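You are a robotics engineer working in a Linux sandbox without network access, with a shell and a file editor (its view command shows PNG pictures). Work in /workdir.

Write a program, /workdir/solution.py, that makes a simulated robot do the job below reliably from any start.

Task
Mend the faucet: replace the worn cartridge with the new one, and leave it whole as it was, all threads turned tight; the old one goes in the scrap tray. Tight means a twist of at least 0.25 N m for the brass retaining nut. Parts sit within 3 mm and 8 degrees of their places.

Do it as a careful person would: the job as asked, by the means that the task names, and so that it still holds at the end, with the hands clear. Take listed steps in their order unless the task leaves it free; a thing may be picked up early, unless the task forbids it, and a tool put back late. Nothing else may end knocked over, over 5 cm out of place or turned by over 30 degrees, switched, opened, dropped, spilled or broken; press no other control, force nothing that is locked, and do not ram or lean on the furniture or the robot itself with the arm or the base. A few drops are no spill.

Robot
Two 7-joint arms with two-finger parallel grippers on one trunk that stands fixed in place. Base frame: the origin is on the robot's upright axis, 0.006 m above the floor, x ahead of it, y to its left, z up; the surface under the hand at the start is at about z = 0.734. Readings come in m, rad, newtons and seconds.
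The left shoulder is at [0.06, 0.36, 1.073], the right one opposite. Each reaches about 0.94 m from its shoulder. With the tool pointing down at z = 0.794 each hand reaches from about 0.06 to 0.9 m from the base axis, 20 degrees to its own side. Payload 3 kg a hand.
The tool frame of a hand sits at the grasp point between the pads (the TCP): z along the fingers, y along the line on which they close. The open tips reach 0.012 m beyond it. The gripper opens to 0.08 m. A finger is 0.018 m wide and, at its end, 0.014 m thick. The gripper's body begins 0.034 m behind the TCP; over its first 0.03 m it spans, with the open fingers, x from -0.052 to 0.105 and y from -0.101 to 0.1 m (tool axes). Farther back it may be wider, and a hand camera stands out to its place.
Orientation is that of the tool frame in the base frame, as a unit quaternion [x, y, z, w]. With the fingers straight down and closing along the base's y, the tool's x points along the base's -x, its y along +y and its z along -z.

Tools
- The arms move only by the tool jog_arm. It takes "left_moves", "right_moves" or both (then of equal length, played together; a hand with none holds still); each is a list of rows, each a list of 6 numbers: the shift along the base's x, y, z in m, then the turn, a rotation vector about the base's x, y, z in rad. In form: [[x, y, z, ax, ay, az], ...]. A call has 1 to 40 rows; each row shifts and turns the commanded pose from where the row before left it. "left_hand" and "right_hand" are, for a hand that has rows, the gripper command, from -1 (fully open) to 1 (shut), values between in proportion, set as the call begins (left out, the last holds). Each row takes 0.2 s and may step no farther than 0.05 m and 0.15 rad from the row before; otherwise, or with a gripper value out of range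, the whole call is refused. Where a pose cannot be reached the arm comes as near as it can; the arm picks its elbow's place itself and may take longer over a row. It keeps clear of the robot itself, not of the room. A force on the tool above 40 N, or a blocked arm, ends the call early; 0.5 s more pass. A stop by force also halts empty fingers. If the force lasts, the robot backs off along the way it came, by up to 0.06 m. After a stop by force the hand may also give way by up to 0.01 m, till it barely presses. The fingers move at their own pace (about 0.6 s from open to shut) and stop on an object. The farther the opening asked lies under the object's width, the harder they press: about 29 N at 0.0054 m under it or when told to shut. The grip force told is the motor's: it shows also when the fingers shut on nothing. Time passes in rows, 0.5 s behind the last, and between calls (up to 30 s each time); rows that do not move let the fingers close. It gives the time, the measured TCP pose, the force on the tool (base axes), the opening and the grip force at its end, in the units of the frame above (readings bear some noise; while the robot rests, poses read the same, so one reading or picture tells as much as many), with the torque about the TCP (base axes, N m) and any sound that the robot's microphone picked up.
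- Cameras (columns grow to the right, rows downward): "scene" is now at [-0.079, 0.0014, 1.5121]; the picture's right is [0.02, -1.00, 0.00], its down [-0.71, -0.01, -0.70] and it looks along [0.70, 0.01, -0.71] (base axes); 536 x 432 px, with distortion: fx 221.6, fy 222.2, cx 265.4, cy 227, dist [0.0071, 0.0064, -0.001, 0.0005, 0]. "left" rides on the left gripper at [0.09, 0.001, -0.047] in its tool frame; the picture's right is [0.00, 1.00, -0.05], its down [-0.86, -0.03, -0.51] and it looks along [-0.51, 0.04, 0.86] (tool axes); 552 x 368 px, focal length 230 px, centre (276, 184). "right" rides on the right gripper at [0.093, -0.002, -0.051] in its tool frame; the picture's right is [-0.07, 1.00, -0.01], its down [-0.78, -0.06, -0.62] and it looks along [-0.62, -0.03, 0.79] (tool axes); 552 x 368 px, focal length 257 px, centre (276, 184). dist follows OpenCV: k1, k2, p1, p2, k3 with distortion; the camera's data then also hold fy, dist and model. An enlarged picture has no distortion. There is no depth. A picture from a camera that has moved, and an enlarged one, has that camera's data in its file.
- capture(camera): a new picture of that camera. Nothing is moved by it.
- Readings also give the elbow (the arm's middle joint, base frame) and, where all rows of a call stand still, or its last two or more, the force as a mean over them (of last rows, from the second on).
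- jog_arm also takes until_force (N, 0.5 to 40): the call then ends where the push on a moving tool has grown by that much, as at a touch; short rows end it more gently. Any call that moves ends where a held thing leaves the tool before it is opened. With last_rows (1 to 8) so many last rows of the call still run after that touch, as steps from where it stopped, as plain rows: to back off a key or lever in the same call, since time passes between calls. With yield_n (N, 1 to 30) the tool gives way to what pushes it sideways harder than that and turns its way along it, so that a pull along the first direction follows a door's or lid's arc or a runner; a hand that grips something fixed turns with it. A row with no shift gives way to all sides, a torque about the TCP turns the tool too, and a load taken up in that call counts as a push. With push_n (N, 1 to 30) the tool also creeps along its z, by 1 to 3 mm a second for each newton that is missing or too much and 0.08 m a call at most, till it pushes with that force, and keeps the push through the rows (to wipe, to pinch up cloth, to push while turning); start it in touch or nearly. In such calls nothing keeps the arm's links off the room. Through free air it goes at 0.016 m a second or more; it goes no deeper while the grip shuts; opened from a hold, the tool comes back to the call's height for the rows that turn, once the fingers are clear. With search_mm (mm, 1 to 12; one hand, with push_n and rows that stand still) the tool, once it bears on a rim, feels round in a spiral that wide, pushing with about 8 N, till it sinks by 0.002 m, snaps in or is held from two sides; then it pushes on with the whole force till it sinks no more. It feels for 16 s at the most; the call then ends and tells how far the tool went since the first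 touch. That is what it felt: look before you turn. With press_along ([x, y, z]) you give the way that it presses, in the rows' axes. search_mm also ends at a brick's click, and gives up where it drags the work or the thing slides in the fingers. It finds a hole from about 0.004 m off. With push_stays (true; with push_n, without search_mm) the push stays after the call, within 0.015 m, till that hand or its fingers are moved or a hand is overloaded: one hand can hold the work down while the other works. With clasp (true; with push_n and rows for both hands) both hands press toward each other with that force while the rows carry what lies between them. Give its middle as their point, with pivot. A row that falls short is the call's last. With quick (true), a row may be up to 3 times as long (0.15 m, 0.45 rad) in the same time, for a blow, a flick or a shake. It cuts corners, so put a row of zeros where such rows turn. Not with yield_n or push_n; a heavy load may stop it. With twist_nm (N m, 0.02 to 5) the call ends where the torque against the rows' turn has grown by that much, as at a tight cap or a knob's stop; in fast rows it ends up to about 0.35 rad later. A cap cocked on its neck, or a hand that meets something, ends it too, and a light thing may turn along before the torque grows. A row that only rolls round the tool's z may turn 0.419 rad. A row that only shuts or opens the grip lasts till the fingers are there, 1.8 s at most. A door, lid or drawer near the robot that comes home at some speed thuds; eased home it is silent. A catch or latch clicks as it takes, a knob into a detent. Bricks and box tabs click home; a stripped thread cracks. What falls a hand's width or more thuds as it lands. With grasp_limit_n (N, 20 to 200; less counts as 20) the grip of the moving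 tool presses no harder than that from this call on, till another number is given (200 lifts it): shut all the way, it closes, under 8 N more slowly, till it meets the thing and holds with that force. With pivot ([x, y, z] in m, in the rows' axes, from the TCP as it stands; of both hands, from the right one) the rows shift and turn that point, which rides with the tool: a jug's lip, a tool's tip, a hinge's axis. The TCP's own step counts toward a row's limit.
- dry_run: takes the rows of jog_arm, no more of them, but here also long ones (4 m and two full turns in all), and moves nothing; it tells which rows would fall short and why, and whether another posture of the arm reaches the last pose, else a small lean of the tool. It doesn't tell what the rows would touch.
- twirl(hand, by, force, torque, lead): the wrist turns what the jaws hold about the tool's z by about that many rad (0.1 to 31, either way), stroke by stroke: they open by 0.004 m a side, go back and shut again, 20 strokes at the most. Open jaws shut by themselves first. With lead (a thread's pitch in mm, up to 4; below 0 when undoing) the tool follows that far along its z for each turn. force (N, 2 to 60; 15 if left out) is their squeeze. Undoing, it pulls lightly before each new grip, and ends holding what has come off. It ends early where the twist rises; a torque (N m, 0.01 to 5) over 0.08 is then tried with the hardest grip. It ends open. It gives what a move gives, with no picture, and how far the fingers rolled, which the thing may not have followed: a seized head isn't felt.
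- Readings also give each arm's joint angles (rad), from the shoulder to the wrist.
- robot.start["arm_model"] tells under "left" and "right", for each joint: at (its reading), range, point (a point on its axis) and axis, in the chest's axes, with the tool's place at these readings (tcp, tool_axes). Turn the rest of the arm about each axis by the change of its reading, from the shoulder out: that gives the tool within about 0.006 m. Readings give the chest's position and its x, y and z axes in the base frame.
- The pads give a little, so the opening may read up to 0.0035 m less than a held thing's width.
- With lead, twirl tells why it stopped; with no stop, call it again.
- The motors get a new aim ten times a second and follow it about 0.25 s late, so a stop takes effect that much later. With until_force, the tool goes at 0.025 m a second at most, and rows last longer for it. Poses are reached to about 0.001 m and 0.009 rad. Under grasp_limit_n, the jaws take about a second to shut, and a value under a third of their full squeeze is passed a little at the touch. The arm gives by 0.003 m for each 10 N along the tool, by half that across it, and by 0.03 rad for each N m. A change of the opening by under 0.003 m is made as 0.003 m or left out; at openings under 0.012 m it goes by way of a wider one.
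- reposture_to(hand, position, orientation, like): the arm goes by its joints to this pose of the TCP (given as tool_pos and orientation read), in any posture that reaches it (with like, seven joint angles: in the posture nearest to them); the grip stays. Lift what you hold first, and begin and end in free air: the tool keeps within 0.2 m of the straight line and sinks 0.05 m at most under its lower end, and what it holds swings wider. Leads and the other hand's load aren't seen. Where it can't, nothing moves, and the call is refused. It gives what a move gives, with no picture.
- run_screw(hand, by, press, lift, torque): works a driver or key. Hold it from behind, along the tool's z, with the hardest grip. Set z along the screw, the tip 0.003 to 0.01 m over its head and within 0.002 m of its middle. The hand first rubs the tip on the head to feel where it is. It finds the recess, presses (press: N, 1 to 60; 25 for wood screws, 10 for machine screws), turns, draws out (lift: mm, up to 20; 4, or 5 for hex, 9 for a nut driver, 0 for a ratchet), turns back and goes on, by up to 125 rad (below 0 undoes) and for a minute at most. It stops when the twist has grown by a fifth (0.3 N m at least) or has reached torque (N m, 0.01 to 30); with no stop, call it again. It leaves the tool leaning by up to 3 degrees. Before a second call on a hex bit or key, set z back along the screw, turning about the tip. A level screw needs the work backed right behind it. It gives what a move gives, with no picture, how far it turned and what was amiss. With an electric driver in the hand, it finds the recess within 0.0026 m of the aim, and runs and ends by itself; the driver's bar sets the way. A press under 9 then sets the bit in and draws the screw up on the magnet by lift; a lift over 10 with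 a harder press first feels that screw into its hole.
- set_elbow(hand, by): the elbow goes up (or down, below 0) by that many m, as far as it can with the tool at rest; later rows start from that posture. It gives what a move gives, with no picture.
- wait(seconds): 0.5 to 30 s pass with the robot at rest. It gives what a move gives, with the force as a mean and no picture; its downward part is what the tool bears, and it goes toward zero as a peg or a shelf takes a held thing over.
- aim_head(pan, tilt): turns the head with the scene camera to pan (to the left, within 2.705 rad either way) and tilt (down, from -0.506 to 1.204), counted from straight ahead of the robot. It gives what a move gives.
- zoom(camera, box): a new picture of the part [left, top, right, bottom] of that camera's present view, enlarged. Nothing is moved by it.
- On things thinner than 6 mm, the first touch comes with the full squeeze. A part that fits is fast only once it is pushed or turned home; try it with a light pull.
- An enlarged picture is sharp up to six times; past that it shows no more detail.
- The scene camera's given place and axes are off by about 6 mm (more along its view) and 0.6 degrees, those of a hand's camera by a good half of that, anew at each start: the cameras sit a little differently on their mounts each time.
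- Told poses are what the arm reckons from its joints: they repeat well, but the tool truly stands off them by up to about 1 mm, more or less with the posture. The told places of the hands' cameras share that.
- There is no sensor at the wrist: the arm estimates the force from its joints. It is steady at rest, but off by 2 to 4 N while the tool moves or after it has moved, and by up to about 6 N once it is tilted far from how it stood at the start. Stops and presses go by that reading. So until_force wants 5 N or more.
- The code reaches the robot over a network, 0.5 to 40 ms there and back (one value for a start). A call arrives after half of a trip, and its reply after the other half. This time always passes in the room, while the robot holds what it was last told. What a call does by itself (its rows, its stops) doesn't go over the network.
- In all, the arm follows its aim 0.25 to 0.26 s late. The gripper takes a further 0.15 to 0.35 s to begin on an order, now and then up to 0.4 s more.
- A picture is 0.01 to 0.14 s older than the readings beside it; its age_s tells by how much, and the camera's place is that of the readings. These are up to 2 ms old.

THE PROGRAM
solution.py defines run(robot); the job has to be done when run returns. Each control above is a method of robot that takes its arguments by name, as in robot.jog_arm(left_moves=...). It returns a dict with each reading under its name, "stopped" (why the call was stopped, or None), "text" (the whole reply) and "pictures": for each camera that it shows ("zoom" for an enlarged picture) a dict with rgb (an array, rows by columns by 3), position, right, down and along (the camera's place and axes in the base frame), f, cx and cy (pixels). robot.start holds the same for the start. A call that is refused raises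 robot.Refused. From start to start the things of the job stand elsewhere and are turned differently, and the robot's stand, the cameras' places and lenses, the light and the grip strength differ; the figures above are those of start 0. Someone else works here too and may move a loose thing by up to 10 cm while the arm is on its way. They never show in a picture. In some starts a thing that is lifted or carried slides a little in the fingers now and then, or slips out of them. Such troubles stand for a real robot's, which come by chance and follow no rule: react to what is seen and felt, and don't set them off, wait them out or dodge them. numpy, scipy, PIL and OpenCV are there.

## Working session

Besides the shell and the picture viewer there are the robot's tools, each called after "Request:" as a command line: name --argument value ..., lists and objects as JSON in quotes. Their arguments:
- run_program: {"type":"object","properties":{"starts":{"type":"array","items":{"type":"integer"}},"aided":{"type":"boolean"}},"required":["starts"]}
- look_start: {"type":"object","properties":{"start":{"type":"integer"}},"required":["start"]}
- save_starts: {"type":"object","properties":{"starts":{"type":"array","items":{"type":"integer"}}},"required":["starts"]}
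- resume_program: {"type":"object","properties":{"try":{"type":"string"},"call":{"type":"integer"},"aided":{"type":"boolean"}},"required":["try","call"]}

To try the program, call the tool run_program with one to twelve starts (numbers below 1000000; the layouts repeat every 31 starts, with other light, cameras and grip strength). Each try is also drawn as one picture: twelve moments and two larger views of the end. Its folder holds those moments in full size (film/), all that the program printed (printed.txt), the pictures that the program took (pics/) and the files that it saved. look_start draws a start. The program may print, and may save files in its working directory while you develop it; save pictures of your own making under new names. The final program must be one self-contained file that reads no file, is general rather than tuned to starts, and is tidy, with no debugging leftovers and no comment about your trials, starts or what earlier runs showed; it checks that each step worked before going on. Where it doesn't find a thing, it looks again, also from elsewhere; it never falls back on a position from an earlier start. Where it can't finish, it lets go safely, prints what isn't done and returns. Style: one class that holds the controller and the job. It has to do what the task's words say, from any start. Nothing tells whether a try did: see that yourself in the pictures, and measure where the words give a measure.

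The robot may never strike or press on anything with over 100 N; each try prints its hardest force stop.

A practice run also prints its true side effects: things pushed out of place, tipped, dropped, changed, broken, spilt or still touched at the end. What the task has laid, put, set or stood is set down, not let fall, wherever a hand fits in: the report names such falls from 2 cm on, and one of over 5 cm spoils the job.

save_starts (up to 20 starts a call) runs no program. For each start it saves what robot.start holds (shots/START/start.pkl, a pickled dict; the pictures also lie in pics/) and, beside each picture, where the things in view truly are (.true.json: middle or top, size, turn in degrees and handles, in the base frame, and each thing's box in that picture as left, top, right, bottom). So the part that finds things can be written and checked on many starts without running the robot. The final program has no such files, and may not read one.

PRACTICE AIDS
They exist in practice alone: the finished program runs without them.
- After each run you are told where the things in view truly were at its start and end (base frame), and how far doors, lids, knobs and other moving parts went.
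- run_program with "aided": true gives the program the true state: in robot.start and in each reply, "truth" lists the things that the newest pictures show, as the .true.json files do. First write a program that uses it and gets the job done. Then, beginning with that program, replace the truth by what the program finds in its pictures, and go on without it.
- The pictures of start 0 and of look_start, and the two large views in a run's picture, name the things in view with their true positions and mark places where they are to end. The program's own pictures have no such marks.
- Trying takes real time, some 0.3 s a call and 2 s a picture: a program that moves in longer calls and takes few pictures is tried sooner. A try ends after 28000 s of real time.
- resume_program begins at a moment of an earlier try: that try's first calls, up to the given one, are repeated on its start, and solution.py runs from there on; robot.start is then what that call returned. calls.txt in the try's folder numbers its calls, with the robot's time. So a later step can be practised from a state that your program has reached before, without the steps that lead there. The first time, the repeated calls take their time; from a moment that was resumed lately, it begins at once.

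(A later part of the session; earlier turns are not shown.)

View /workdir/pics/m.png

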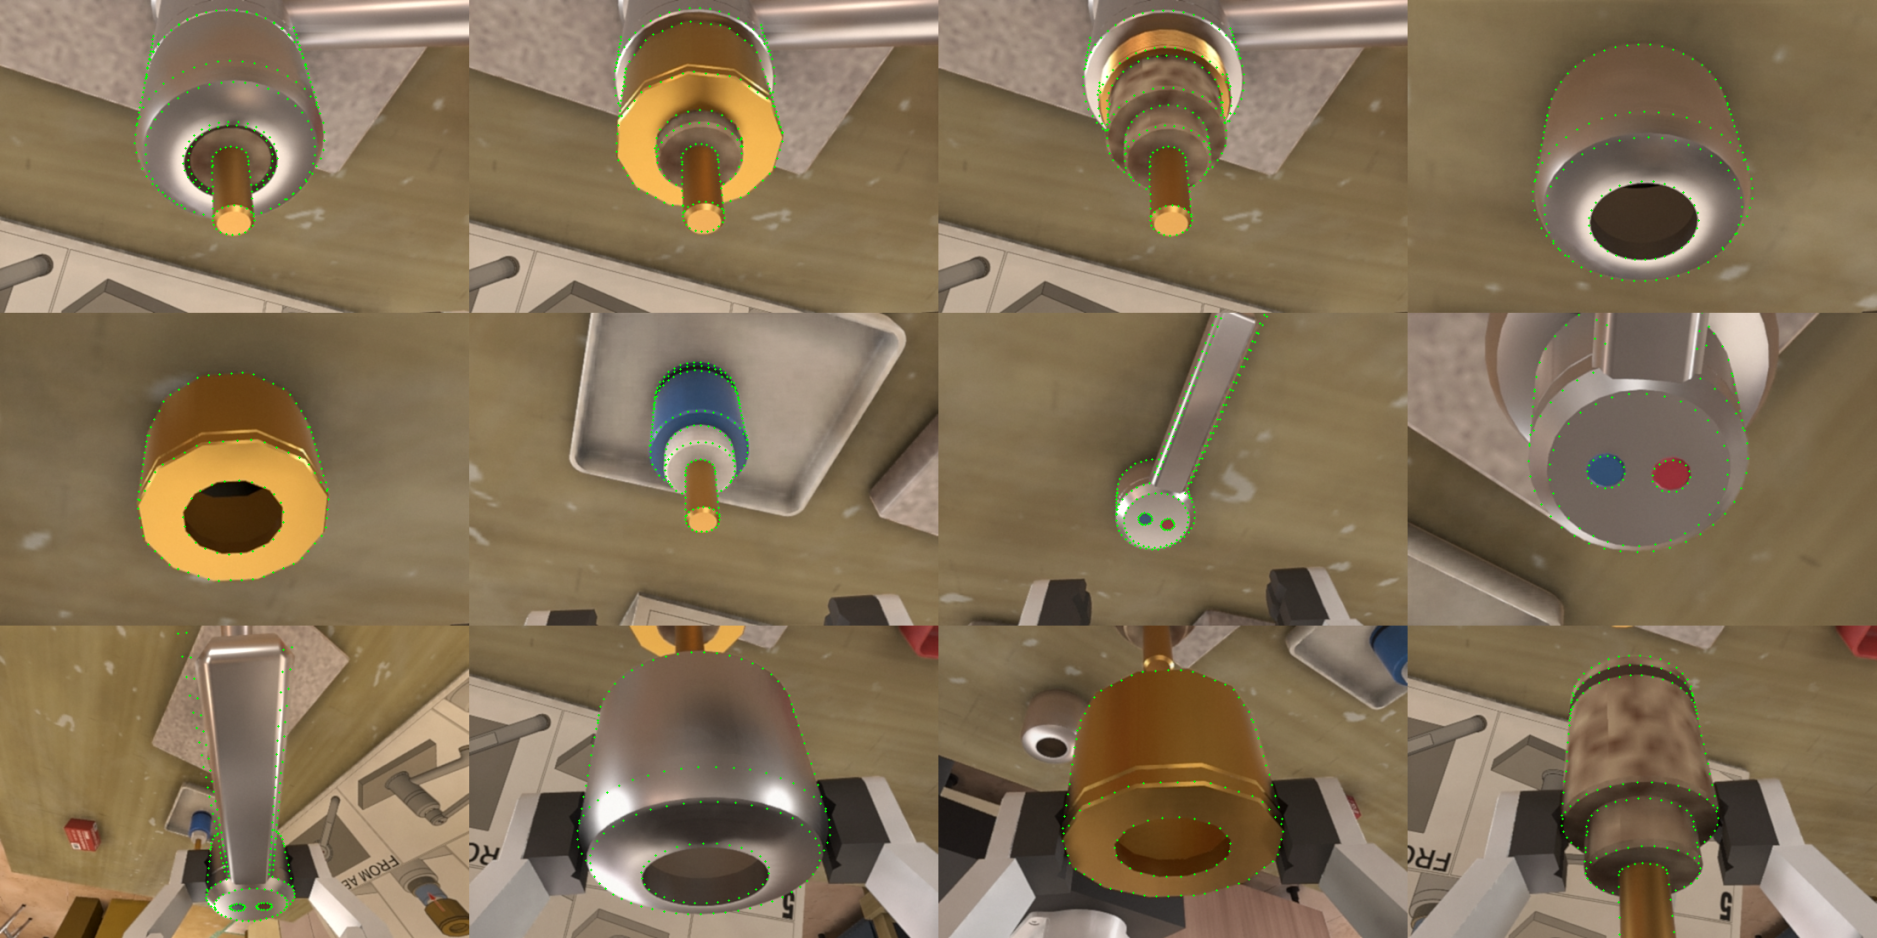

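```bash
cd /workdir && ls && ls dev src runs && cat src/*.py
```

```text
dev
mont.py
pics
runs
shots
solution.py
src
start0
dev:
arm.py
base.py
data.py
e1.py
e2.py
e3.py
e4.py
e5.py
e6.py
e7.py
e8.py
e9.py
load.py
side.py
sol.py
t1.py
v0.py

runs:
002_start0
003_start0
004_start0
005_start0
006_start0
007_start0
008_start0
009_start0
010_start0
011_start0
013_start1
013_start10
013_start11
013_start12
013_start13
013_start15
013_start5
013_start7
014_start0
014_start14
014_start2
014_start3
014_start4
014_start6
014_start8
014_start9
015_start0
015_start3
015_start8

src:
00_head.py
10_class.py
20_vision.py
"""Replace the worn cartridge of a mixer faucet and put the faucet together again."""

import itertools
from types import SimpleNamespace

import cv2
import numpy as np
from scipy.optimize import least_squares
from scipy.spatial.transform import Rotation

MM = 1e-3
DEG = np.pi / 180
UP = np.array([0.0, 0.0, 1.0])
HANDS = ("left", "right")

# Shapes of the parts in mm; the common scale of all of them is measured.  A part's frame has its
# origin in the middle of its foot and z along its axis; the lever's handle points along x.
#   solid: (z, radius) of what hides other edges     rims: (radius, z) of circular edges
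#   walls: (radius, from z, to z) of cylinders       lines: straight edges, mirrored in y
SHAPES = {
    "cartridge": dict(
        solid=[(0, 18.2), (41.4, 18.2), (41.5, 12.4), (51.8, 12.4), (51.9, 5.2), (77, 5.2)],
        rims=[(18.2, 1.2), (18.3, 5.2), (18.3, 9.4), (18.0, 41.3), (12.4, 41.6), (12.2, 51.8), (5.2, 52.0),
              (5.2, 76.2)],
        walls=[(18.2, 2, 41), (12.4, 42, 51), (5.2, 53, 76)]),
    "nut": dict(
        corners=12,
        solid=[(0, 24.2), (34, 24.2)],
        rims=[(25.0, 0.0), (25.0, 33.6), (13.3, 34.0)],
        walls=[(25.0, 1, 33)]),
    "dome": dict(
        solid=[(0, 28.0), (34.7, 28.0), (39.7, 24.5), (41.6, 15.0)],
        rims=[(28.0, 0.0), (28.0, 34.7), (24.5, 39.7), (13.5, 41.6)],
        walls=[(28.0, 1, 34)]),
    "lever": dict(
        solid=[(0, 17.7), (24, 17.7), (27, 14.2)],
        bar=[(10, -7.5, 18.5), (95, 7.5, 25.5)],
        rims=[(17.7, 0.0), (17.7, 24.0), (14.2, 27.0)],
        walls=[(17.7, 1, 23)],
        dots=(5.2, 3.0, 27.3),
        lines=[[(20, 8.3, 24.5), (94, 8.3, 27.0)], [(20, 6.8, 26.0), (94, 6.8, 28.5)],
               [(96, 0.5, 27.0), (96, 6.5, 27.0)]]),
    "body": dict(
        solid=[(21, 28.0), (98.7, 28.0), (98.8, 22.0), (112, 22.0)],
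        rims=[(28.0, 98.4), (21.8, 112.0), (19.0, 112.2)],
        walls=[(28.0, 70, 98), (22.2, 100, 111)]),
}


class FaucetRepair:
    pass

    # ------------------------------------------------------------------ geometry

    @staticmethod
    def frame(position=(0, 0, 0), yaw=0.0, pitch=0.0, roll=0.0):
        """4x4 pose: turned about z, then about its own y, then about its own x."""
        pose = np.eye(4)
        pose[:3, :3] = Rotation.from_euler("ZYX", [yaw, pitch, roll]).as_matrix()
        pose[:3, 3] = position
        return pose

    @staticmethod
    def shifted(pose, by):
        pose = pose.copy()
        pose[..., :3, 3] += by
        return pose

    @staticmethod
    def placed(pose, points):
        return np.asarray(points, float) @ pose[:3, :3].T + pose[:3, 3]

    @staticmethod
    def unit(vectors):
        return vectors / np.maximum(np.linalg.norm(vectors, axis=-1, keepdims=True), 1e-12)

    @staticmethod
    def wrapped(angle, period=2 * np.pi):
        return (angle + period / 2) % period - period / 2

    @staticmethod
    def heading(vector):
        return np.arctan2(vector[..., 1], vector[..., 0])

    @staticmethod
    def tilt(pose):
        return np.arccos(np.clip(pose[2, 2], -1, 1))

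    # ------------------------------------------------------------------ pictures

    @staticmethod
    def view_of(picture, mount):
        """A picture with its camera, corrected by the mount's error (shift and turn in the camera's axes)."""
        axes = np.array([picture["right"], picture["down"], picture["along"]], float)
        return SimpleNamespace(
            picture=picture, rgb=np.asarray(picture["rgb"]), f=picture["f"], fields={},
            eye=np.array(picture["position"]) + mount[:3] @ axes,
            axes=Rotation.from_rotvec(mount[3:]).as_matrix() @ axes,
            centre=np.array([picture["cx"], picture["cy"]]) - 0.5)

    @staticmethod
    def project(view, points):
        local = (np.asarray(points) - view.eye) @ view.axes.T
        return view.centre + view.f * local[..., :2] / np.maximum(local[..., 2:], 1e-3)

    @staticmethod
    def on_level(view, pixels, z):
        """Where the rays through the pixels meet the level plane at height z."""
        flat = (np.asarray(pixels, float) - view.centre) / view.f
        rays = np.concatenate([flat, np.ones_like(flat[..., :1])], -1) @ view.axes
        return view.eye + rays * (z - view.eye[2]) / np.minimum(rays[..., 2:], -1e-3)

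    @staticmethod
    def pixels_per_metre(view, point):
        return view.f / max((point - view.eye) @ view.axes[2], 0.02)

    @staticmethod
    def in_picture(view, pixels, border=2):
        height, width = view.rgb.shape[:2]
        return np.all((pixels > border) & (pixels < np.array([width, height]) - 1 - border), -1)

    @staticmethod
    def sample(image, pixels):
        pixels = pixels.astype(np.float32)
        return cv2.remap(image, pixels[..., 0], pixels[..., 1], cv2.INTER_LINEAR)

    @staticmethod
    def colours(view):
        """Logarithmic brightness, redness and blueness."""
        if "colours" not in view.fields:
            red, green, blue = np.log(cv2.GaussianBlur(view.rgb.astype(np.float32), (0, 0), 0.9) + 25).transpose(2, 0, 1)
            view.fields["colours"] = np.dstack([(red + green + blue) / 3, red - green, blue - (red + green) / 2])
        return view.fields["colours"]

    def edge_field(self, view):
        """Cosine and sine of twice the edges' direction, with length near 1 on the crest of a clear edge."""
        if "edges" not in view.fields:
            image = self.colours(view) * np.float32([1.0, 1.5, 1.5])
            dx, dy = cv2.Sobel(image, -1, 1, 0, scale=0.125), cv2.Sobel(image, -1, 0, 1, scale=0.125)
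            xx, yy, xy = (dx * dx).sum(2), (dy * dy).sum(2), (dx * dy).sum(2)
            crest = cv2.dilate(xx + yy, np.ones((5, 5), np.uint8)) + max(4 * np.median(xx + yy), 0.012 ** 2)
            view.fields["edges"] = np.dstack([xx - yy, 2 * xy]) / crest[..., None].astype(np.float32)
        return view.fields["edges"]

    def edges_near(self, view, radius):
        """For each of 12 directions, the strongest such edge within the radius of each pixel."""
        if radius not in view.fields:
            field = self.edge_field(view)
            length = np.linalg.norm(field, axis=2)
            disc = cv2.getStructuringElement(cv2.MORPH_ELLIPSE, (2 * radius + 1, 2 * radius + 1))
            layers = []
            for angle in np.arange(12) * np.pi / 6:
                along = np.maximum(2 * field @ np.float32([np.cos(angle), np.sin(angle)]) - length, 0)
                layers.append(np.pad(cv2.GaussianBlur(cv2.dilate(along, disc), (0, 0), 0.4 * radius)[1:-1, 1:-1], 1))
            view.fields[radius] = np.array(layers)
        return view.fields[radius]

    # ------------------------------------------------------------------ fitting shapes to edges

    def along_lines(self, lines, spacing):
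        """Points and directions along straight edges."""
        points, tangents = [], []
        for start, end in np.asarray(lines, float):
            count = max(2, round(np.linalg.norm(end - start) / spacing))
            points.append(start + (end - start) * (np.arange(count)[:, None] + 0.5) / count)
            tangents.append(np.tile(self.unit(end - start), (count, 1)))
        return np.vstack(points), np.vstack(tangents)

    def outline(self, stack, eye):
        """Points and directions on the edges seen from the eye, for a stack of (shape, height in mm)."""
        eye = eye / (self.scale * MM)
        pieces = []

        def ring(radius, z, angles):
            return np.stack([radius * np.cos(angles), radius * np.sin(angles), np.full(len(angles), z)], 1)

        for name, lift in stack:
            shape = SHAPES[name]
            corners = np.linspace(0, 2 * np.pi, shape.get("corners", 0) + 1)
            lines = [np.array(line) * [1, side, 1] for line in shape.get("lines", []) for side in (1, -1)]
            circles = []
            for radius, z in shape["rims"]:
                if "corners" in shape:
                    lines += itertools.pairwise(ring(radius, z, corners))
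                else:
                    circles.append((0, radius, z))
            if "dots" in shape:
                circles += [(side * shape["dots"][0], *shape["dots"][1:]) for side in (1, -1)]
            for y, radius, z in circles:
                angles = np.linspace(0, 2 * np.pi, round(12 + 1.5 * radius), endpoint=False)
                pieces.append((ring(radius, z + lift, angles) + [0, y, 0], ring(1, 0, angles + np.pi / 2)))
            for radius, low, high in shape["walls"]:
                angles = self.heading(eye) + np.array([1, -1]) * np.arccos(min(radius / np.hypot(*eye[:2]), 1))
                if "corners" in shape:
                    angles = np.round(angles / corners[1]) * corners[1]
                lines += zip(ring(radius, low, angles), ring(radius, high, angles))
            points, tangents = self.along_lines(lines, 3.0)
            pieces.append((points + lift * UP, tangents))
        points, tangents = (np.vstack(part) for part in zip(*pieces))
        rays = points[:, None] + self.unit(eye - points)[:, None] * np.geomspace(1.5, 80, 16)[:, None]
        hidden = np.zeros(rays.shape[:2], bool)
        for name, lift in stack:
            heights, radii = np.transpose(SHAPES[name]["solid"])
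            z = rays[..., 2] - lift
            width = np.minimum(np.interp(z - 0.4, heights, radii, 0, 0), np.interp(z + 0.4, heights, radii, 0, 0))
            hidden |= np.hypot(rays[..., 0], rays[..., 1]) < width - 0.25
            if "bar" in SHAPES[name]:
                low, high = np.array(SHAPES[name]["bar"]) + lift * UP
                hidden |= np.all((rays > low) & (rays < high), -1)
        seen = ~hidden.any(1)
        return points[seen] * self.scale * MM, tangents[seen]

    def model_of(self, *stack):
        """A model is a function from the eye, in the thing's frame, to the edges that it sees."""
        return lambda eye: self.outline(stack, eye)

    def drawn(self, view, model, pose):
        """The model's edge points in its own frame, their pixels, and the edges' normals in the picture."""
        points, tangents = model(self.placed(np.linalg.inv(pose), view.eye))
        pixels = self.project(view, self.placed(pose, points))
        along = self.unit(self.project(view, self.placed(pose, points + 1e-4 * tangents)) - pixels)
        return points, pixels, along[:, ::-1] * [1, -1]

    def edge_strength(self, view, pixels, normals, steps):
        """Strength of edges of the expected direction, at steps along each normal."""
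        field = self.sample(self.edge_field(view), pixels[:, None] + normals[:, None] * steps[:, None])
        double = 2 * self.heading(normals)[:, None]
        along = field[..., 0] * np.cos(double) + field[..., 1] * np.sin(double)
        return np.maximum(3 * along - 2 * np.linalg.norm(field, axis=2), 0)

    def match(self, views, model, pose):
        """How well the model's edges lie on edges of the pictures, from 0 to 1."""
        scores = []
        for view in views:
            _, pixels, normals = self.drawn(view, model, pose)
            strength = self.edge_strength(view, pixels, normals, np.array([-0.7, 0.0, 0.7])).max(1)
            scores.append(strength.sum() / max(self.in_picture(view, pixels).sum(), 0.6 * len(pixels)))
        return float(np.mean(scores))

    def sweep(self, view, model, pose, shifts, radius):
        """Rough match of the model for each of the shifts; edges count within the radius in pixels."""
        points, pixels, normals = self.drawn(view, model, pose)
        some = slice(None, None, max(1, len(points) // 110))
        layers = self.edges_near(view, int(np.clip(round(radius), 1, 12)))
        layer = np.round(self.heading(normals[some]) * 12 / np.pi).astype(int) % 12
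        pixels = self.project(view, self.placed(pose, points[some]) + shifts[:, None])
        column = np.clip(np.round(pixels[..., 0]), 0, layers.shape[2] - 1).astype(int)
        row = np.clip(np.round(pixels[..., 1]), 0, layers.shape[1] - 1).astype(int)
        return layers[layer, row, column].sum(1) / np.maximum(self.in_picture(view, pixels).sum(1), 0.6 * len(layer))

    def refine(self, views, model, pose, slack, reach, axes=np.eye(3)):
        """Pull the model onto the edges that lie within reach (m) of it.

        slack tells how far it may shift along, and turn about, each of the axes (0: not at all).
        Returns the pose and its match.
        """
        slack = np.asarray(slack, float)
        free = slack > 0
        gone = np.zeros(6)
        for share in (1, 1, 0.6, 0.6, 0.35, 0.2, 0.1, 0.1):
            rows, errors = [np.diag(1 / slack[free])], [-gone[free] / slack[free]]
            for view in views:
                points, pixels, normals = self.drawn(view, model, pose)
                density = self.pixels_per_metre(view, pose[:3, 3])
                span = max(2.0, share * reach * density)
                steps = np.linspace(-1.5 * span, 1.5 * span, 2 * int(2 * span) + 9)
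                strength = self.edge_strength(view, pixels, normals, steps)
                best = steps[np.argmax(strength * np.exp(-0.5 * (steps / span) ** 2), 1)]
                around = (strength * np.exp(-0.25 * (steps - best[:, None]) ** 2)) ** 2
                offset = (around * steps).sum(1) / (around.sum(1) + 1e-9)
                weight = np.sqrt(around.max(1) ** 0.5 / (1 + (2 * offset / span) ** 2)) / span
                arms = points @ pose[:3, :3].T
                motions = [np.broadcast_to(axis, arms.shape) for axis in axes.T]
                motions += [np.cross(axis, arms) for axis in axes.T]
                moved = self.project(view, arms + pose[:3, 3] + 1e-5 * np.array(motions)[free])
                rows.append((((moved - pixels) * normals).sum(2) * weight).T / 1e-5)
                errors.append(offset * weight)
            change = np.zeros(6)
            change[free] = np.linalg.lstsq(np.vstack(rows), np.concatenate(errors), rcond=None)[0]
            gone += change
            pose = self.shifted(pose, axes @ change[:3])
            pose[:3, :3] = Rotation.from_rotvec(axes @ change[3:]).as_matrix() @ pose[:3, :3]
        return pose, self.match(views, model, pose)

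    def fit(self, views, model, guesses, spread, step, slack, axes=np.eye(3), tries=4):
        """The best pose of the model within the spread (along the axes) of any guess, and its match."""
        ticks = [np.arange(-round(size / step), round(size / step) + 1) * step for size in spread]
        shifts = np.array(list(itertools.product(*ticks))) @ axes.T
        middle = np.mean([guess[:3, 3] for guess in guesses], 0)
        rough = []
        for guess in guesses:
            scores = sum(self.sweep(view, model, guess, shifts, 0.7 * step * self.pixels_per_metre(view, middle))
                         for view in views)
            for _ in range(min(2, len(shifts))):
                best = scores.argmax()
                rough.append((scores[best], self.shifted(guess, shifts[best])))
                scores = np.where(np.linalg.norm(shifts - shifts[best], axis=1) < 1.5 * step, 0, scores)
        rough.sort(key=lambda entry: -entry[0])
        return max((self.refine(views, model, pose, slack, step, axes) for _, pose in rough[:tries]),
                   key=lambda entry: entry[1])
```

```bash
cd /workdir && cat dev/base.py dev/e9.py dev/load.py dev/t1.py dev/v0.py dev/data.py dev/arm.py; nproc; free -g
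```

```text
import numpy as np, json
from scipy.spatial.transform import Rotation as Rot
np.set_printoptions(precision=4,suppress=True,linewidth=200)
def down(yaw):
    return Rot.from_euler('z',yaw)*Rot.from_quat([0,1,0,0])
class B:
    def __init__(s,robot):
        s.r=robot; s.last=dict(robot.start); s.truth={}
        s.note(robot.start)
        s.cmd={h:(np.array(s.last[h+'_tool_pos']),Rot.from_quat(s.last[h+'_orientation'])) for h in('left','right')}
    def note(s,r):
        s.last.update(r)
        for t in r.get('truth') or []:
            if 'centre' in t: s.truth[t['name']]=t
        return r
    def pos(s,h): return np.array(s.last[h+'_tool_pos'])
    def rot(s,h): return Rot.from_quat(s.last[h+'_orientation'])
    def yaw(s,h):
        x=s.rot(h).apply([-1,0,0]); return np.arctan2(x[1],x[0])
    def show(s,h,tag,r):
        extra=[l for l in r['text'].split('\n') if not l.startswith(('left_','right_','left joints','right joints','chest','head','time_s'))]
        print(tag,'t',r.get('time_s'),'p',s.pos(h),'yaw %.1f'%np.degrees(s.yaw(h)),'F',r.get(h+'_wrist_force'),'T',r.get(h+'_torque'),'w',r.get(h+'_grip_width'),r.get(h+'_finger_force'),'|',[e[:230] for e in extra])
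    def jog(s,h,rows,grip=None,tag='jog',**k):
        a={h+'_moves':[list(map(float,x)) for x in rows]}
        if grip is not None: a[h+'_hand']=float(grip)
        r=s.note(s.r.jog_arm(**a,**k)); s.show(h,tag,r)
        p,R=s.cmd[h]
        for x in rows: p=p+np.array(x[:3]); R=Rot.from_rotvec(x[3:])*R
        s.cmd[h]=(p,R)
        if r['stopped'] or 'push_n' in k: s.sync(h)
        return r
    def sync(s,h): s.cmd[h]=(s.pos(h),s.rot(h))
    def go(s,h,p,R=None,step=0.04,rstep=0.14,grip=None,tag='go',**k):
        p0,R0=s.cmd[h]
        d=np.array(p)-p0; w=(R*R0.inv()).as_rotvec() if R is not None else np.zeros(3)
        if R is not None and abs(w[2])>0.95*np.linalg.norm(w):
            sg=1 if h=='left' else -1
            sh=np.array([0.06,0.36*sg]); az=lambda p:np.arctan2(p[1]-sh[1],p[0]-sh[0])
            q=s.last[h+'_joint angles'][6]+sg*(w[2]-az(p)+az(p0))
            if q>2.3: w[2]-=sg*2*np.pi
            if q<-3.9: w[2]+=sg*2*np.pi
        n=int(min(40,max(1,np.ceil(np.linalg.norm(d)/step),np.ceil(np.linalg.norm(w)/rstep))))
        r=s.jog(h,[np.r_[d,w]/n]*n,grip,tag,**k)
        assert np.linalg.norm(s.pos(h)-p)<0.01
        return r
    def grip(s,h,width,**k):
        return s.jog(h,[[0]*6]*2,1-width/0.04,'grip',**k)
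    def cap(s,c):
        return s.note(s.r.capture(camera=c))['pictures'][c]
    def cam(s,c):
        if c=='scene': return s.scene
        p0=s.mount[c]; R=s.rot(c)
        return dict(p0,position=s.pos(c)+R.apply(p0['position']),**{k:R.apply(p0[k]) for k in('right','down','along')})
    def setup(s):
        s.mount={}
        for c in('left','right','scene'):
            p=s.r.start['pictures'].get(c) or s.cap(c)
            if c=='scene': s.scene=p; continue
            Ri=s.rot(c).inv()
            s.mount[c]=dict(p,position=Ri.apply(p['position']-s.pos(c)),**{k:Ri.apply(p[k]) for k in('right','down','along')})
    def zoom(s,c,P,half):
        p=s.cam(c); d=np.array(P)-p['position']; z=d@p['along']
        u=p['cx']+p['f']*(d@p['right'])/z; v=p['cy']+p['f']*(d@p['down'])/z
        H,W=p['rgb'].shape[:2]; hh=min(half*p['f']/z,H/2); hw=hh*W/H
        u=np.clip(u,hw,W-hw); v=np.clip(v,hh,H-hh)
        r=s.note(s.r.zoom(camera=c,box=[int(round(x)) for x in(u-hw,v-hh,u+hw,v+hh)]))
        for t in r.get('truth') or []:
            if 'centre' in t and s.__dict__.setdefault('shown',{}).get(t['name'])!=t: s.shown[t['name']]=t; print('    T',t['name'],t['centre'],t['size'],t['yaw'],t['tilt'],t['foot_top_z'])
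        return r['pictures']['zoom']
import pickle
def run(robot):
    b=B(robot); b.setup(); h='right'; log=[]
    def shot(tag,c,P,half):
        p=b.zoom(c,P,half) if half else b.cap(c)
        log.append(dict(tag=tag,cam=c,pic=p,truth=dict(b.truth),last={k:v for k,v in b.last.items() if k not in('pictures','truth')}))
    try: job(robot,b,h,shot)
    finally: pickle.dump(log,open('log.pkl','wb'))
    print('\n'*3000)
def job(robot,b,h,shot):
    ax=np.array(b.truth['dome cover']['centre'][:2]); lv=b.truth['faucet lever']; top=lv['foot_top_z'][1]
    T=b.truth['kitchen faucet']['foot_top_z'][0]; s=(top-T)/0.175
    P=np.r_[ax,top]
    b.go('right',[0.45,-0.42,1.15])
    for c,sg in(('left',-1),('right',1)):
        az=np.arctan2(ax[1]+0.36*sg,ax[0]-0.06)
        for yaw,tilt,off in[(0,0,(0,0,0.16)),(-1.4,0,(0,0,0.1)),(-1.4,0,(0,0,0.035)),(0,0,(0.05,0,0.05)),(0,0.3,(0.02,0.05,0.09)),(0,-0.3,(0.02,-0.05,0.07)),(0,0,(0,0,0.035)),(1.5,0,(0,0,0.035)),(2.8,0,(0,0,0.035)),(2.8,0,(0,0,0.14))]:
            R=down(az+sg*yaw)*Rot.from_euler('y',-tilt)
            b.go(c,P-R.apply(off),R); shot('cal',c,P,0.025)
        b.go(c,[*ax,1.05],down(az))
        if c=='left':
            b.go(c,[ax[0],0.3,1.05],down(-1.57))
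            b.go(c,[ax[0]+0.02,ax[1]+0.27,T+0.2],down(-1.62)*Rot.from_euler('y',-1.0))
    def side(tag): shot(tag,'left',[*ax,T+0.14*s],0.06)
    def take(P,z,R,w):
        b.go(h,[*P,T+0.23],R,grip=1-w/0.04,tag='over'); b.go(h,[*P,z],R,step=0.02,tag='down'); b.grip(h,0)
    def put(P,z,R,w):
        b.go(h,[*P,T+0.23],R,tag='over'); b.go(h,[*P,z+0.004],R,step=0.02,tag='down'); b.go(h,[*P,z],R,step=0.001,tag='set'); b.grip(h,w)
    def up(): b.go(h,[*b.cmd[h][0][:2],T+0.23],step=0.01,tag='up')
    def views(tag,P,half):
        for yaw,off in[(-0.9,0.07),(0.4,0.045),(1.7,0.07)]:
            if yaw<0: b.go(h,[*b.cmd[h][0][:2],P[2]+off])
            b.go(h,np.array(P)+[0,0,off],down(yaw)); shot(tag,h,np.array(P)-[0,0,0.025],half)
    def held(tag):
        shot(tag,h,None,0); shot(tag,h,b.pos(h)+[0,0,-0.015],0.04)
    side('side_whole')
    RL=down(np.radians(lv['yaw']+35)); RL2=RL*Rot.from_euler('y',np.radians(-13))
    take(ax,top-0.012,RL,0.056); up(); held('held_lever'); shot('side_lever','left',[ax[0]-0.02,ax[1],T+0.23],0.05)
    RL2=down(0)*Rot.from_euler('y',np.radians(-13))
    put([0.47,-0.19],T+0.0305*s-0.012,RL2,0.056); views('lever',[0.45,-0.19,T+0.04],0.07); up()
    views('on_dome',[*ax,T+0.166*s],0.045); side('side_dome')
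    take(ax,T+0.135*s,down(0.4),0.08); up(); held('held_dome'); shot('side_dome2','left',[*ax,T+0.21],0.05); put([0.45,-0.07],T+0.036*s,down(0.4),0.08); views('dome',[0.45,-0.07,T+0.042],0.045); up()
    views('on_nut',[*ax,T+0.166*s],0.045); side('side_nut')
    y0=np.radians((lv['yaw']+15)%30-90)
    take(ax,T+0.135*s,down(y0),0.065)
    for i in range(4):
        if i==0:
            for k in range(8): b.jog(h,[[0,0,0.0015*5/360,0,0,np.radians(5)]]+[[0]*6]*2,tag='loosen')
            b.jog(h,[[0,0,0.0015*20/360,0,0,np.radians(20)]]*13,tag='stroke')
        else: b.jog(h,[[0,0,0.0015*20/360,0,0,np.radians(20)]]*15,tag='stroke')
        side('side_turn')
        z=b.pos(h)[2]
        b.jog(h,[[0,0,0.002,0,0,0]]*2+[[0]*6],tag='pull')
        if b.pos(h)[2]>z+0.003: break
        b.jog(h,[[0,0,-0.002,0,0,0]]*2,tag='back')
        b.grip(h,0.065)
        b.jog(h,[[0,0,0,0,0,-np.radians(20)]]*15,tag='return'); b.grip(h,0)
    up(); held('held_nut'); shot('side_nut2','left',[*ax,T+0.21],0.05); b.go(h,[*ax,T+0.23],down(1.5)); put([0.44,0.04],T+0.034*s,down(0.4),0.08); views('nut',[0.44,0.04,T+0.04],0.045); up()
    views('on_old',[*ax,T+0.166*s],0.045); side('side_old')
    take(ax,T+0.135*s,down(0.4),0.056); up(); held('held_old'); shot('side_old2','left',[*ax,T+0.21],0.05);side('side_ring')
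    put([0.42,0.15],T+0.046*s,down(0.4),0.056); views('old',[0.42,0.15,T+0.077],0.055); up()
    N=b.truth['new cartridge']['centre'][:2]
    b.go(h,[*N,T+0.23],down(0)); views('new',[*N,T+0.081],0.055); up()
    b.go('left',[0.55,0.2,1.1],down(-1.57)*Rot.from_euler('y',-1.0))
    b.go(h,[0.82,-0.36,0.9],down(0)); shot('arm','left',None,0); shot('arm','left',[0.66,-0.36,1.05],0.22)
    b.go('left',[0.45,0.45,1.2],down(0))
    b.go('left',[0.82,0.36,0.9],down(0)); shot('arm','scene',None,0)
import glob,sys,types,numpy as np,cv2
src=''.join(open(f).read() for f in sorted(glob.glob('/workdir/src/[0-9]*.py')))
open('/workdir/dev/sol.py','w').write(src)
import sol
from sol import *
np.set_printoptions(precision=4,suppress=True,linewidth=200)
def bare(scale=1.0):
    c=object.__new__(FaucetRepair); c.scale=scale; return c
def draw(c,v,model,pose,z=1,col=(0,255,0),im=None):
    if im is None: im=cv2.resize(v.rgb,None,fx=z,fy=z,interpolation=cv2.INTER_CUBIC).copy()
    for u in c.drawn(v,model,pose)[1]:
        if np.abs(u).max()<5000: cv2.circle(im,(int(round((u[0]+.5)*z-.5)),int(round((u[1]+.5)*z-.5))),1,col,-1)
    return im
def save(ims,cols,f='/workdir/pics/m.png',k=1):
    h=max(i.shape[0] for i in ims);w=max(i.shape[1] for i in ims); rows=-(-len(ims)//cols)
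    W=np.zeros((rows*h,cols*w,3),np.uint8)
    for n,i in enumerate(ims): W[n//cols*h:n//cols*h+i.shape[0],n%cols*w:n%cols*w+i.shape[1]]=i
    cv2.imwrite(f,cv2.resize(W,None,fx=k,fy=k,interpolation=cv2.INTER_AREA)[...,::-1])
from load import *
from v0 import log,mount
import time
c=bare(); F=c.frame
T=0.7335
ST={'on_dome':[('body',0),('cartridge',88.5),('dome',98.8)],'on_nut':[('body',0),('cartridge',88.5),('nut',101)],'on_old':[('body',0),('cartridge',88.5)],
    'dome':[('dome',0)],'nut':[('nut',0)],'old':[('cartridge',0)],'new':[('cartridge',0)],'lever':[('lever',0)],'cal':[('lever',0)]}
G={'dome':[0.45,-0.07,T],'nut':[0.441,0.04,T],'old':[0.42,0.15,T],'new':[0.692,-0.226,T+0.004],'lever':[0.473,-0.19,T+0.004],'cal':[0.6474,-0.0141,T+0.1476]}
sets=[]
for tag,st in ST.items():
    vs=[c.view_of(e['pic'],mount['right']) for e in log if e['tag']==tag and e['cam']=='right']
    p=G.get(tag,[0.6474,-0.0141,T]); m=c.model_of(*st)
    g=[F(p,a*DEG) for a in range(0,30,6)] if 'nut' in tag else [F(p)]; sl=[.01,.01,.01,0,0,.3 if 'nut' in tag else 0]
    if tag=='lever': g=[F(p,179*DEG,13*DEG)]; sl=[.01,.01,.01,0,0,.1]
    if tag=='cal': g=[F(p,122.6*DEG)]; sl=[.01,.01,.01,0,0,.1]
    t0=time.time(); P,s=c.fit(vs,m,g,(0.006,0.006,0),0.001,sl)
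    sets.append([tag,st,vs,P,sl,np.eye(3)])
    if __name__=='__main__': print(tag,P[:3,3],round(c.heading(P[:3,0])/DEG,1),round(s,2),'single',[((c.refine([v],m,P,[.01,.01,0,0,0,0],0.001)[0]-P)[:2,3]*1e3).round(2) for v in vs[:3]],round(time.time()-t0,1))
for tag,sh,d in[('held_lever','lever',0.015),('held_dome','dome',0.036),('held_nut','nut',0.033),('held_old','cartridge',0.046)]:
    E=[e for e in log if e['tag']==tag]; vs=[c.view_of(e['pic'],mount['right']) for e in E]; l=E[0]['last']
    tool=np.eye(4); tool[:3,:3]=Rotation.from_quat(l['right_orientation']).as_matrix(); tool[:3,3]=l['right_tool_pos']
    g=tool@F((0,0,d),0,0,np.pi)@F(yaw=15*DEG if sh=='nut' else 0); m=c.model_of((sh,0)); sl=[.005,.002,.005,0,.1,.1 if sh in('nut','lever') else 0]
    P,s=c.fit(vs,m,[g],(0.004,0,0.004),0.001,sl,tool[:3,:3])
    sets.append([tag,[(sh,0)],vs,P,sl,tool[:3,:3]])
    if __name__=='__main__': Q=np.linalg.inv(tool)@P; print(tag,Q[:3,3]*1e3,Q[:3,2]/DEG,round(s,2))
if __name__=='__main__':
    save([draw(c,vs[{'held_lever':0}.get(tag,1)],c.model_of(*st),P) for tag,st,vs,P,_,_ in sets if tag!='old'],4,k=0.85)
import numpy as np, cv2, pickle, json
from scipy.spatial.transform import Rotation as Rot
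from scipy.optimize import least_squares
np.set_printoptions(precision=4,suppress=True,linewidth=200)
class V:
    def __init__(s,p,tool=None):
        s.rgb=p['rgb']; s.o=np.array(p['position'],float); s.A=np.array([p['right'],p['down'],p['along']],float)
        s.f=p['f']; s.c=np.array([p['cx'],p['cy']]); s.tool=tool; s.o0=s.o; s.A0=s.A
    def fix(s,m):
        s.o=s.o0+s.A0.T@m[:3]; s.A=Rot.from_rotvec(m[3:6]).as_matrix()@s.A0; return s
    def proj(s,P):
        q=(np.asarray(P)-s.o)@s.A.T; return s.c+s.f*q[...,:2]/q[...,2:]-0.5
    def ray(s,uv):
        uv=(np.asarray(uv,float)+0.5-s.c)/s.f; return np.concatenate([uv,np.ones_like(uv[...,:1])],-1)@s.A
    def onz(s,uv,z):
        d=s.ray(uv); return s.o+d*((z-s.o[2])/d[...,2:])
def dots(rgb):
    im=np.log(cv2.GaussianBlur(rgb.astype(np.float32),(0,0),1)+10); out=[]
    for ch in(im[...,0]-im[...,1],im[...,2]-im[...,0]):
        sm=cv2.GaussianBlur(ch,(0,0),6)-cv2.GaussianBlur(ch,(0,0),40)
        H,W=sm.shape; sm[:,:W//4]=0; sm[:,-W//4:]=0; sm[:H//5]=0; sm[-H//5:]=0
        y,x=np.unravel_index(sm.argmax(),sm.shape)
        t=(cv2.GaussianBlur(ch,(0,0),4)[y,x]+np.median(ch[y-45:y+45,x-45:x+45]))/2
        n,l,st,c=cv2.connectedComponentsWithStats((ch>t).astype(np.uint8)); out.append((c[l[y,x]],st[l[y,x]]))
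    return out
log=pickle.load(open('/workdir/runs/015_start0/log.pkl','rb'))
mount={}
for c in('left','right'):
    L=[e for e in log if e['tag']=='cal' and e['cam']==c]
    vs=[V(e['pic']) for e in L]; dd=[dots(v.rgb) for v in vs]; ds=[np.array([d[0][0],d[1][0]]) for d in dd]
    def res(x):
        P=x[6:12].reshape(2,3)
        return np.concatenate([((v.fix(x).proj(P)-d)*np.linalg.norm(P[0]-v.o)/v.f).ravel() for v,d in zip(vs,ds)])*1e3
    x0=np.r_[np.zeros(6),0.647,-0.014,0.909,0.647,-0.014,0.909]
    r=least_squares(res,x0,x_scale=1e-3,loss='soft_l1',f_scale=0.2); mount[c]=r.x[:6]
    if __name__=='__main__':
        print(c,r.x[:3]*1e3,np.degrees(r.x[3:6]),(r.x[6:9]+r.x[9:12])/2,np.linalg.norm(r.x[6:9]-r.x[9:12]),r.x[6:9]-r.x[9:12]); print(r.fun.reshape(-1,4).round(2).T)
        print('sd',np.sqrt(np.diag(np.linalg.inv(r.jac.T@r.jac)))*0.1*1e3)
        print([round(d[0][1][2]/v.f*((r.x[6:9]-v.o)@v.A[2])*1e3,2) for d,v in zip(dd,vs)])
    mount[c+'P']=(r.x[6:9]+r.x[9:12])/2
import json,glob,numpy as np
from PIL import Image
def pic(f):
    p=json.load(open(f[:-4]+'.json')); p={k:(np.array(v) if isinstance(v,list) else v) for k,v in p.items()}; p['rgb']=np.array(Image.open(f).convert('RGB')); return p
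def survey(s):
    d=glob.glob(f'/workdir/runs/01[34]_start{s}')[0]
    t=json.load(open(d+'/truth.json'))['truth']
    return t,[pic(f) for f in sorted(glob.glob(d+'/pics/*.png'))[3:]]
from v0 import *
st=pickle.load(open('/workdir/shots/0/start.pkl','rb')); am=st['arm_model']
def fk(h,q):
    m=am[h]; R=np.eye(3); t=np.array([0,0,1.0731]); pts=[];axs=[]
    for p,a,d in zip(np.array(m['point']),np.array(m['axis']),np.array(q)-m['at']):
        pts.append(R@p+t); axs.append(R@a); Q=Rot.from_rotvec(a*d).as_matrix(); t=t+R@(p-Q@p); R=R@Q
    return np.array(pts),np.array(axs),R@m['tcp']+t
E=[e for e in log if e['tag']=='arm']
out=[]
for e in E[:2]:
    v=V(e['pic']).fix(mount['left']); q=e['last']['right_joint angles']; pts,axs,tcp=fk('right',q); print(q,v.o); print(pts,tcp)
    X,Z=np.meshgrid(0.2+np.arange(900)/1250,1.3-np.arange(560)/1250)
    uv=v.proj(np.dstack([X,X*0-0.36,Z])).astype(np.float32); im=cv2.remap(v.rgb,uv[...,0],uv[...,1],cv2.INTER_CUBIC)
    for p in list(pts)+[tcp]:
        c=(int((p[0]-0.2)*1250),int((1.3-p[2])*1250)); cv2.circle(im,c,3,(255,0,0),-1); cv2.circle(im,c,62,(0,255,0),1)
    out.append(im)
e=E[2]; v=V(e['pic']); im=cv2.resize(v.rgb[60:395],(900,560),interpolation=cv2.INTER_CUBIC)
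for h in('left','right'):
    pts,axs,tcp=fk(h,e['last'][h+'_joint angles'])
    for p in list(pts)+[pts[4]+axs[5]*0.1,pts[4]-axs[5]*0.1]:
        u=v.proj(p); cv2.circle(im,(int(u[0]*900/536),int((u[1]-60)*560/335)),3,(255,0,0),-1)
cv2.imwrite('/workdir/pics/m.png',np.hstack([out[1],im])[...,::-1])
for e in log[::4]:
    l=e['last']; h='right' if e['tag']!='cal' else e['cam']; pts,axs,tcp=fk(h,l[h+'_joint angles'])
    u=pts[4]-pts[0]; u/=np.linalg.norm(u); w=pts[3]-pts[0]; w-=u*(w@u); sd=np.cross([0,0,1],u); sd/=np.linalg.norm(sd)
    print(e['tag'],h,round(np.degrees(np.arcsin(w@sd/np.linalg.norm(w)))),(tcp-l[h+'_tool_pos']).round(4),end='; ')
2
               total        used        free      shared  buff/cache   available
Mem:               3           0           3           0           0           3
Swap:              0           0           0
```

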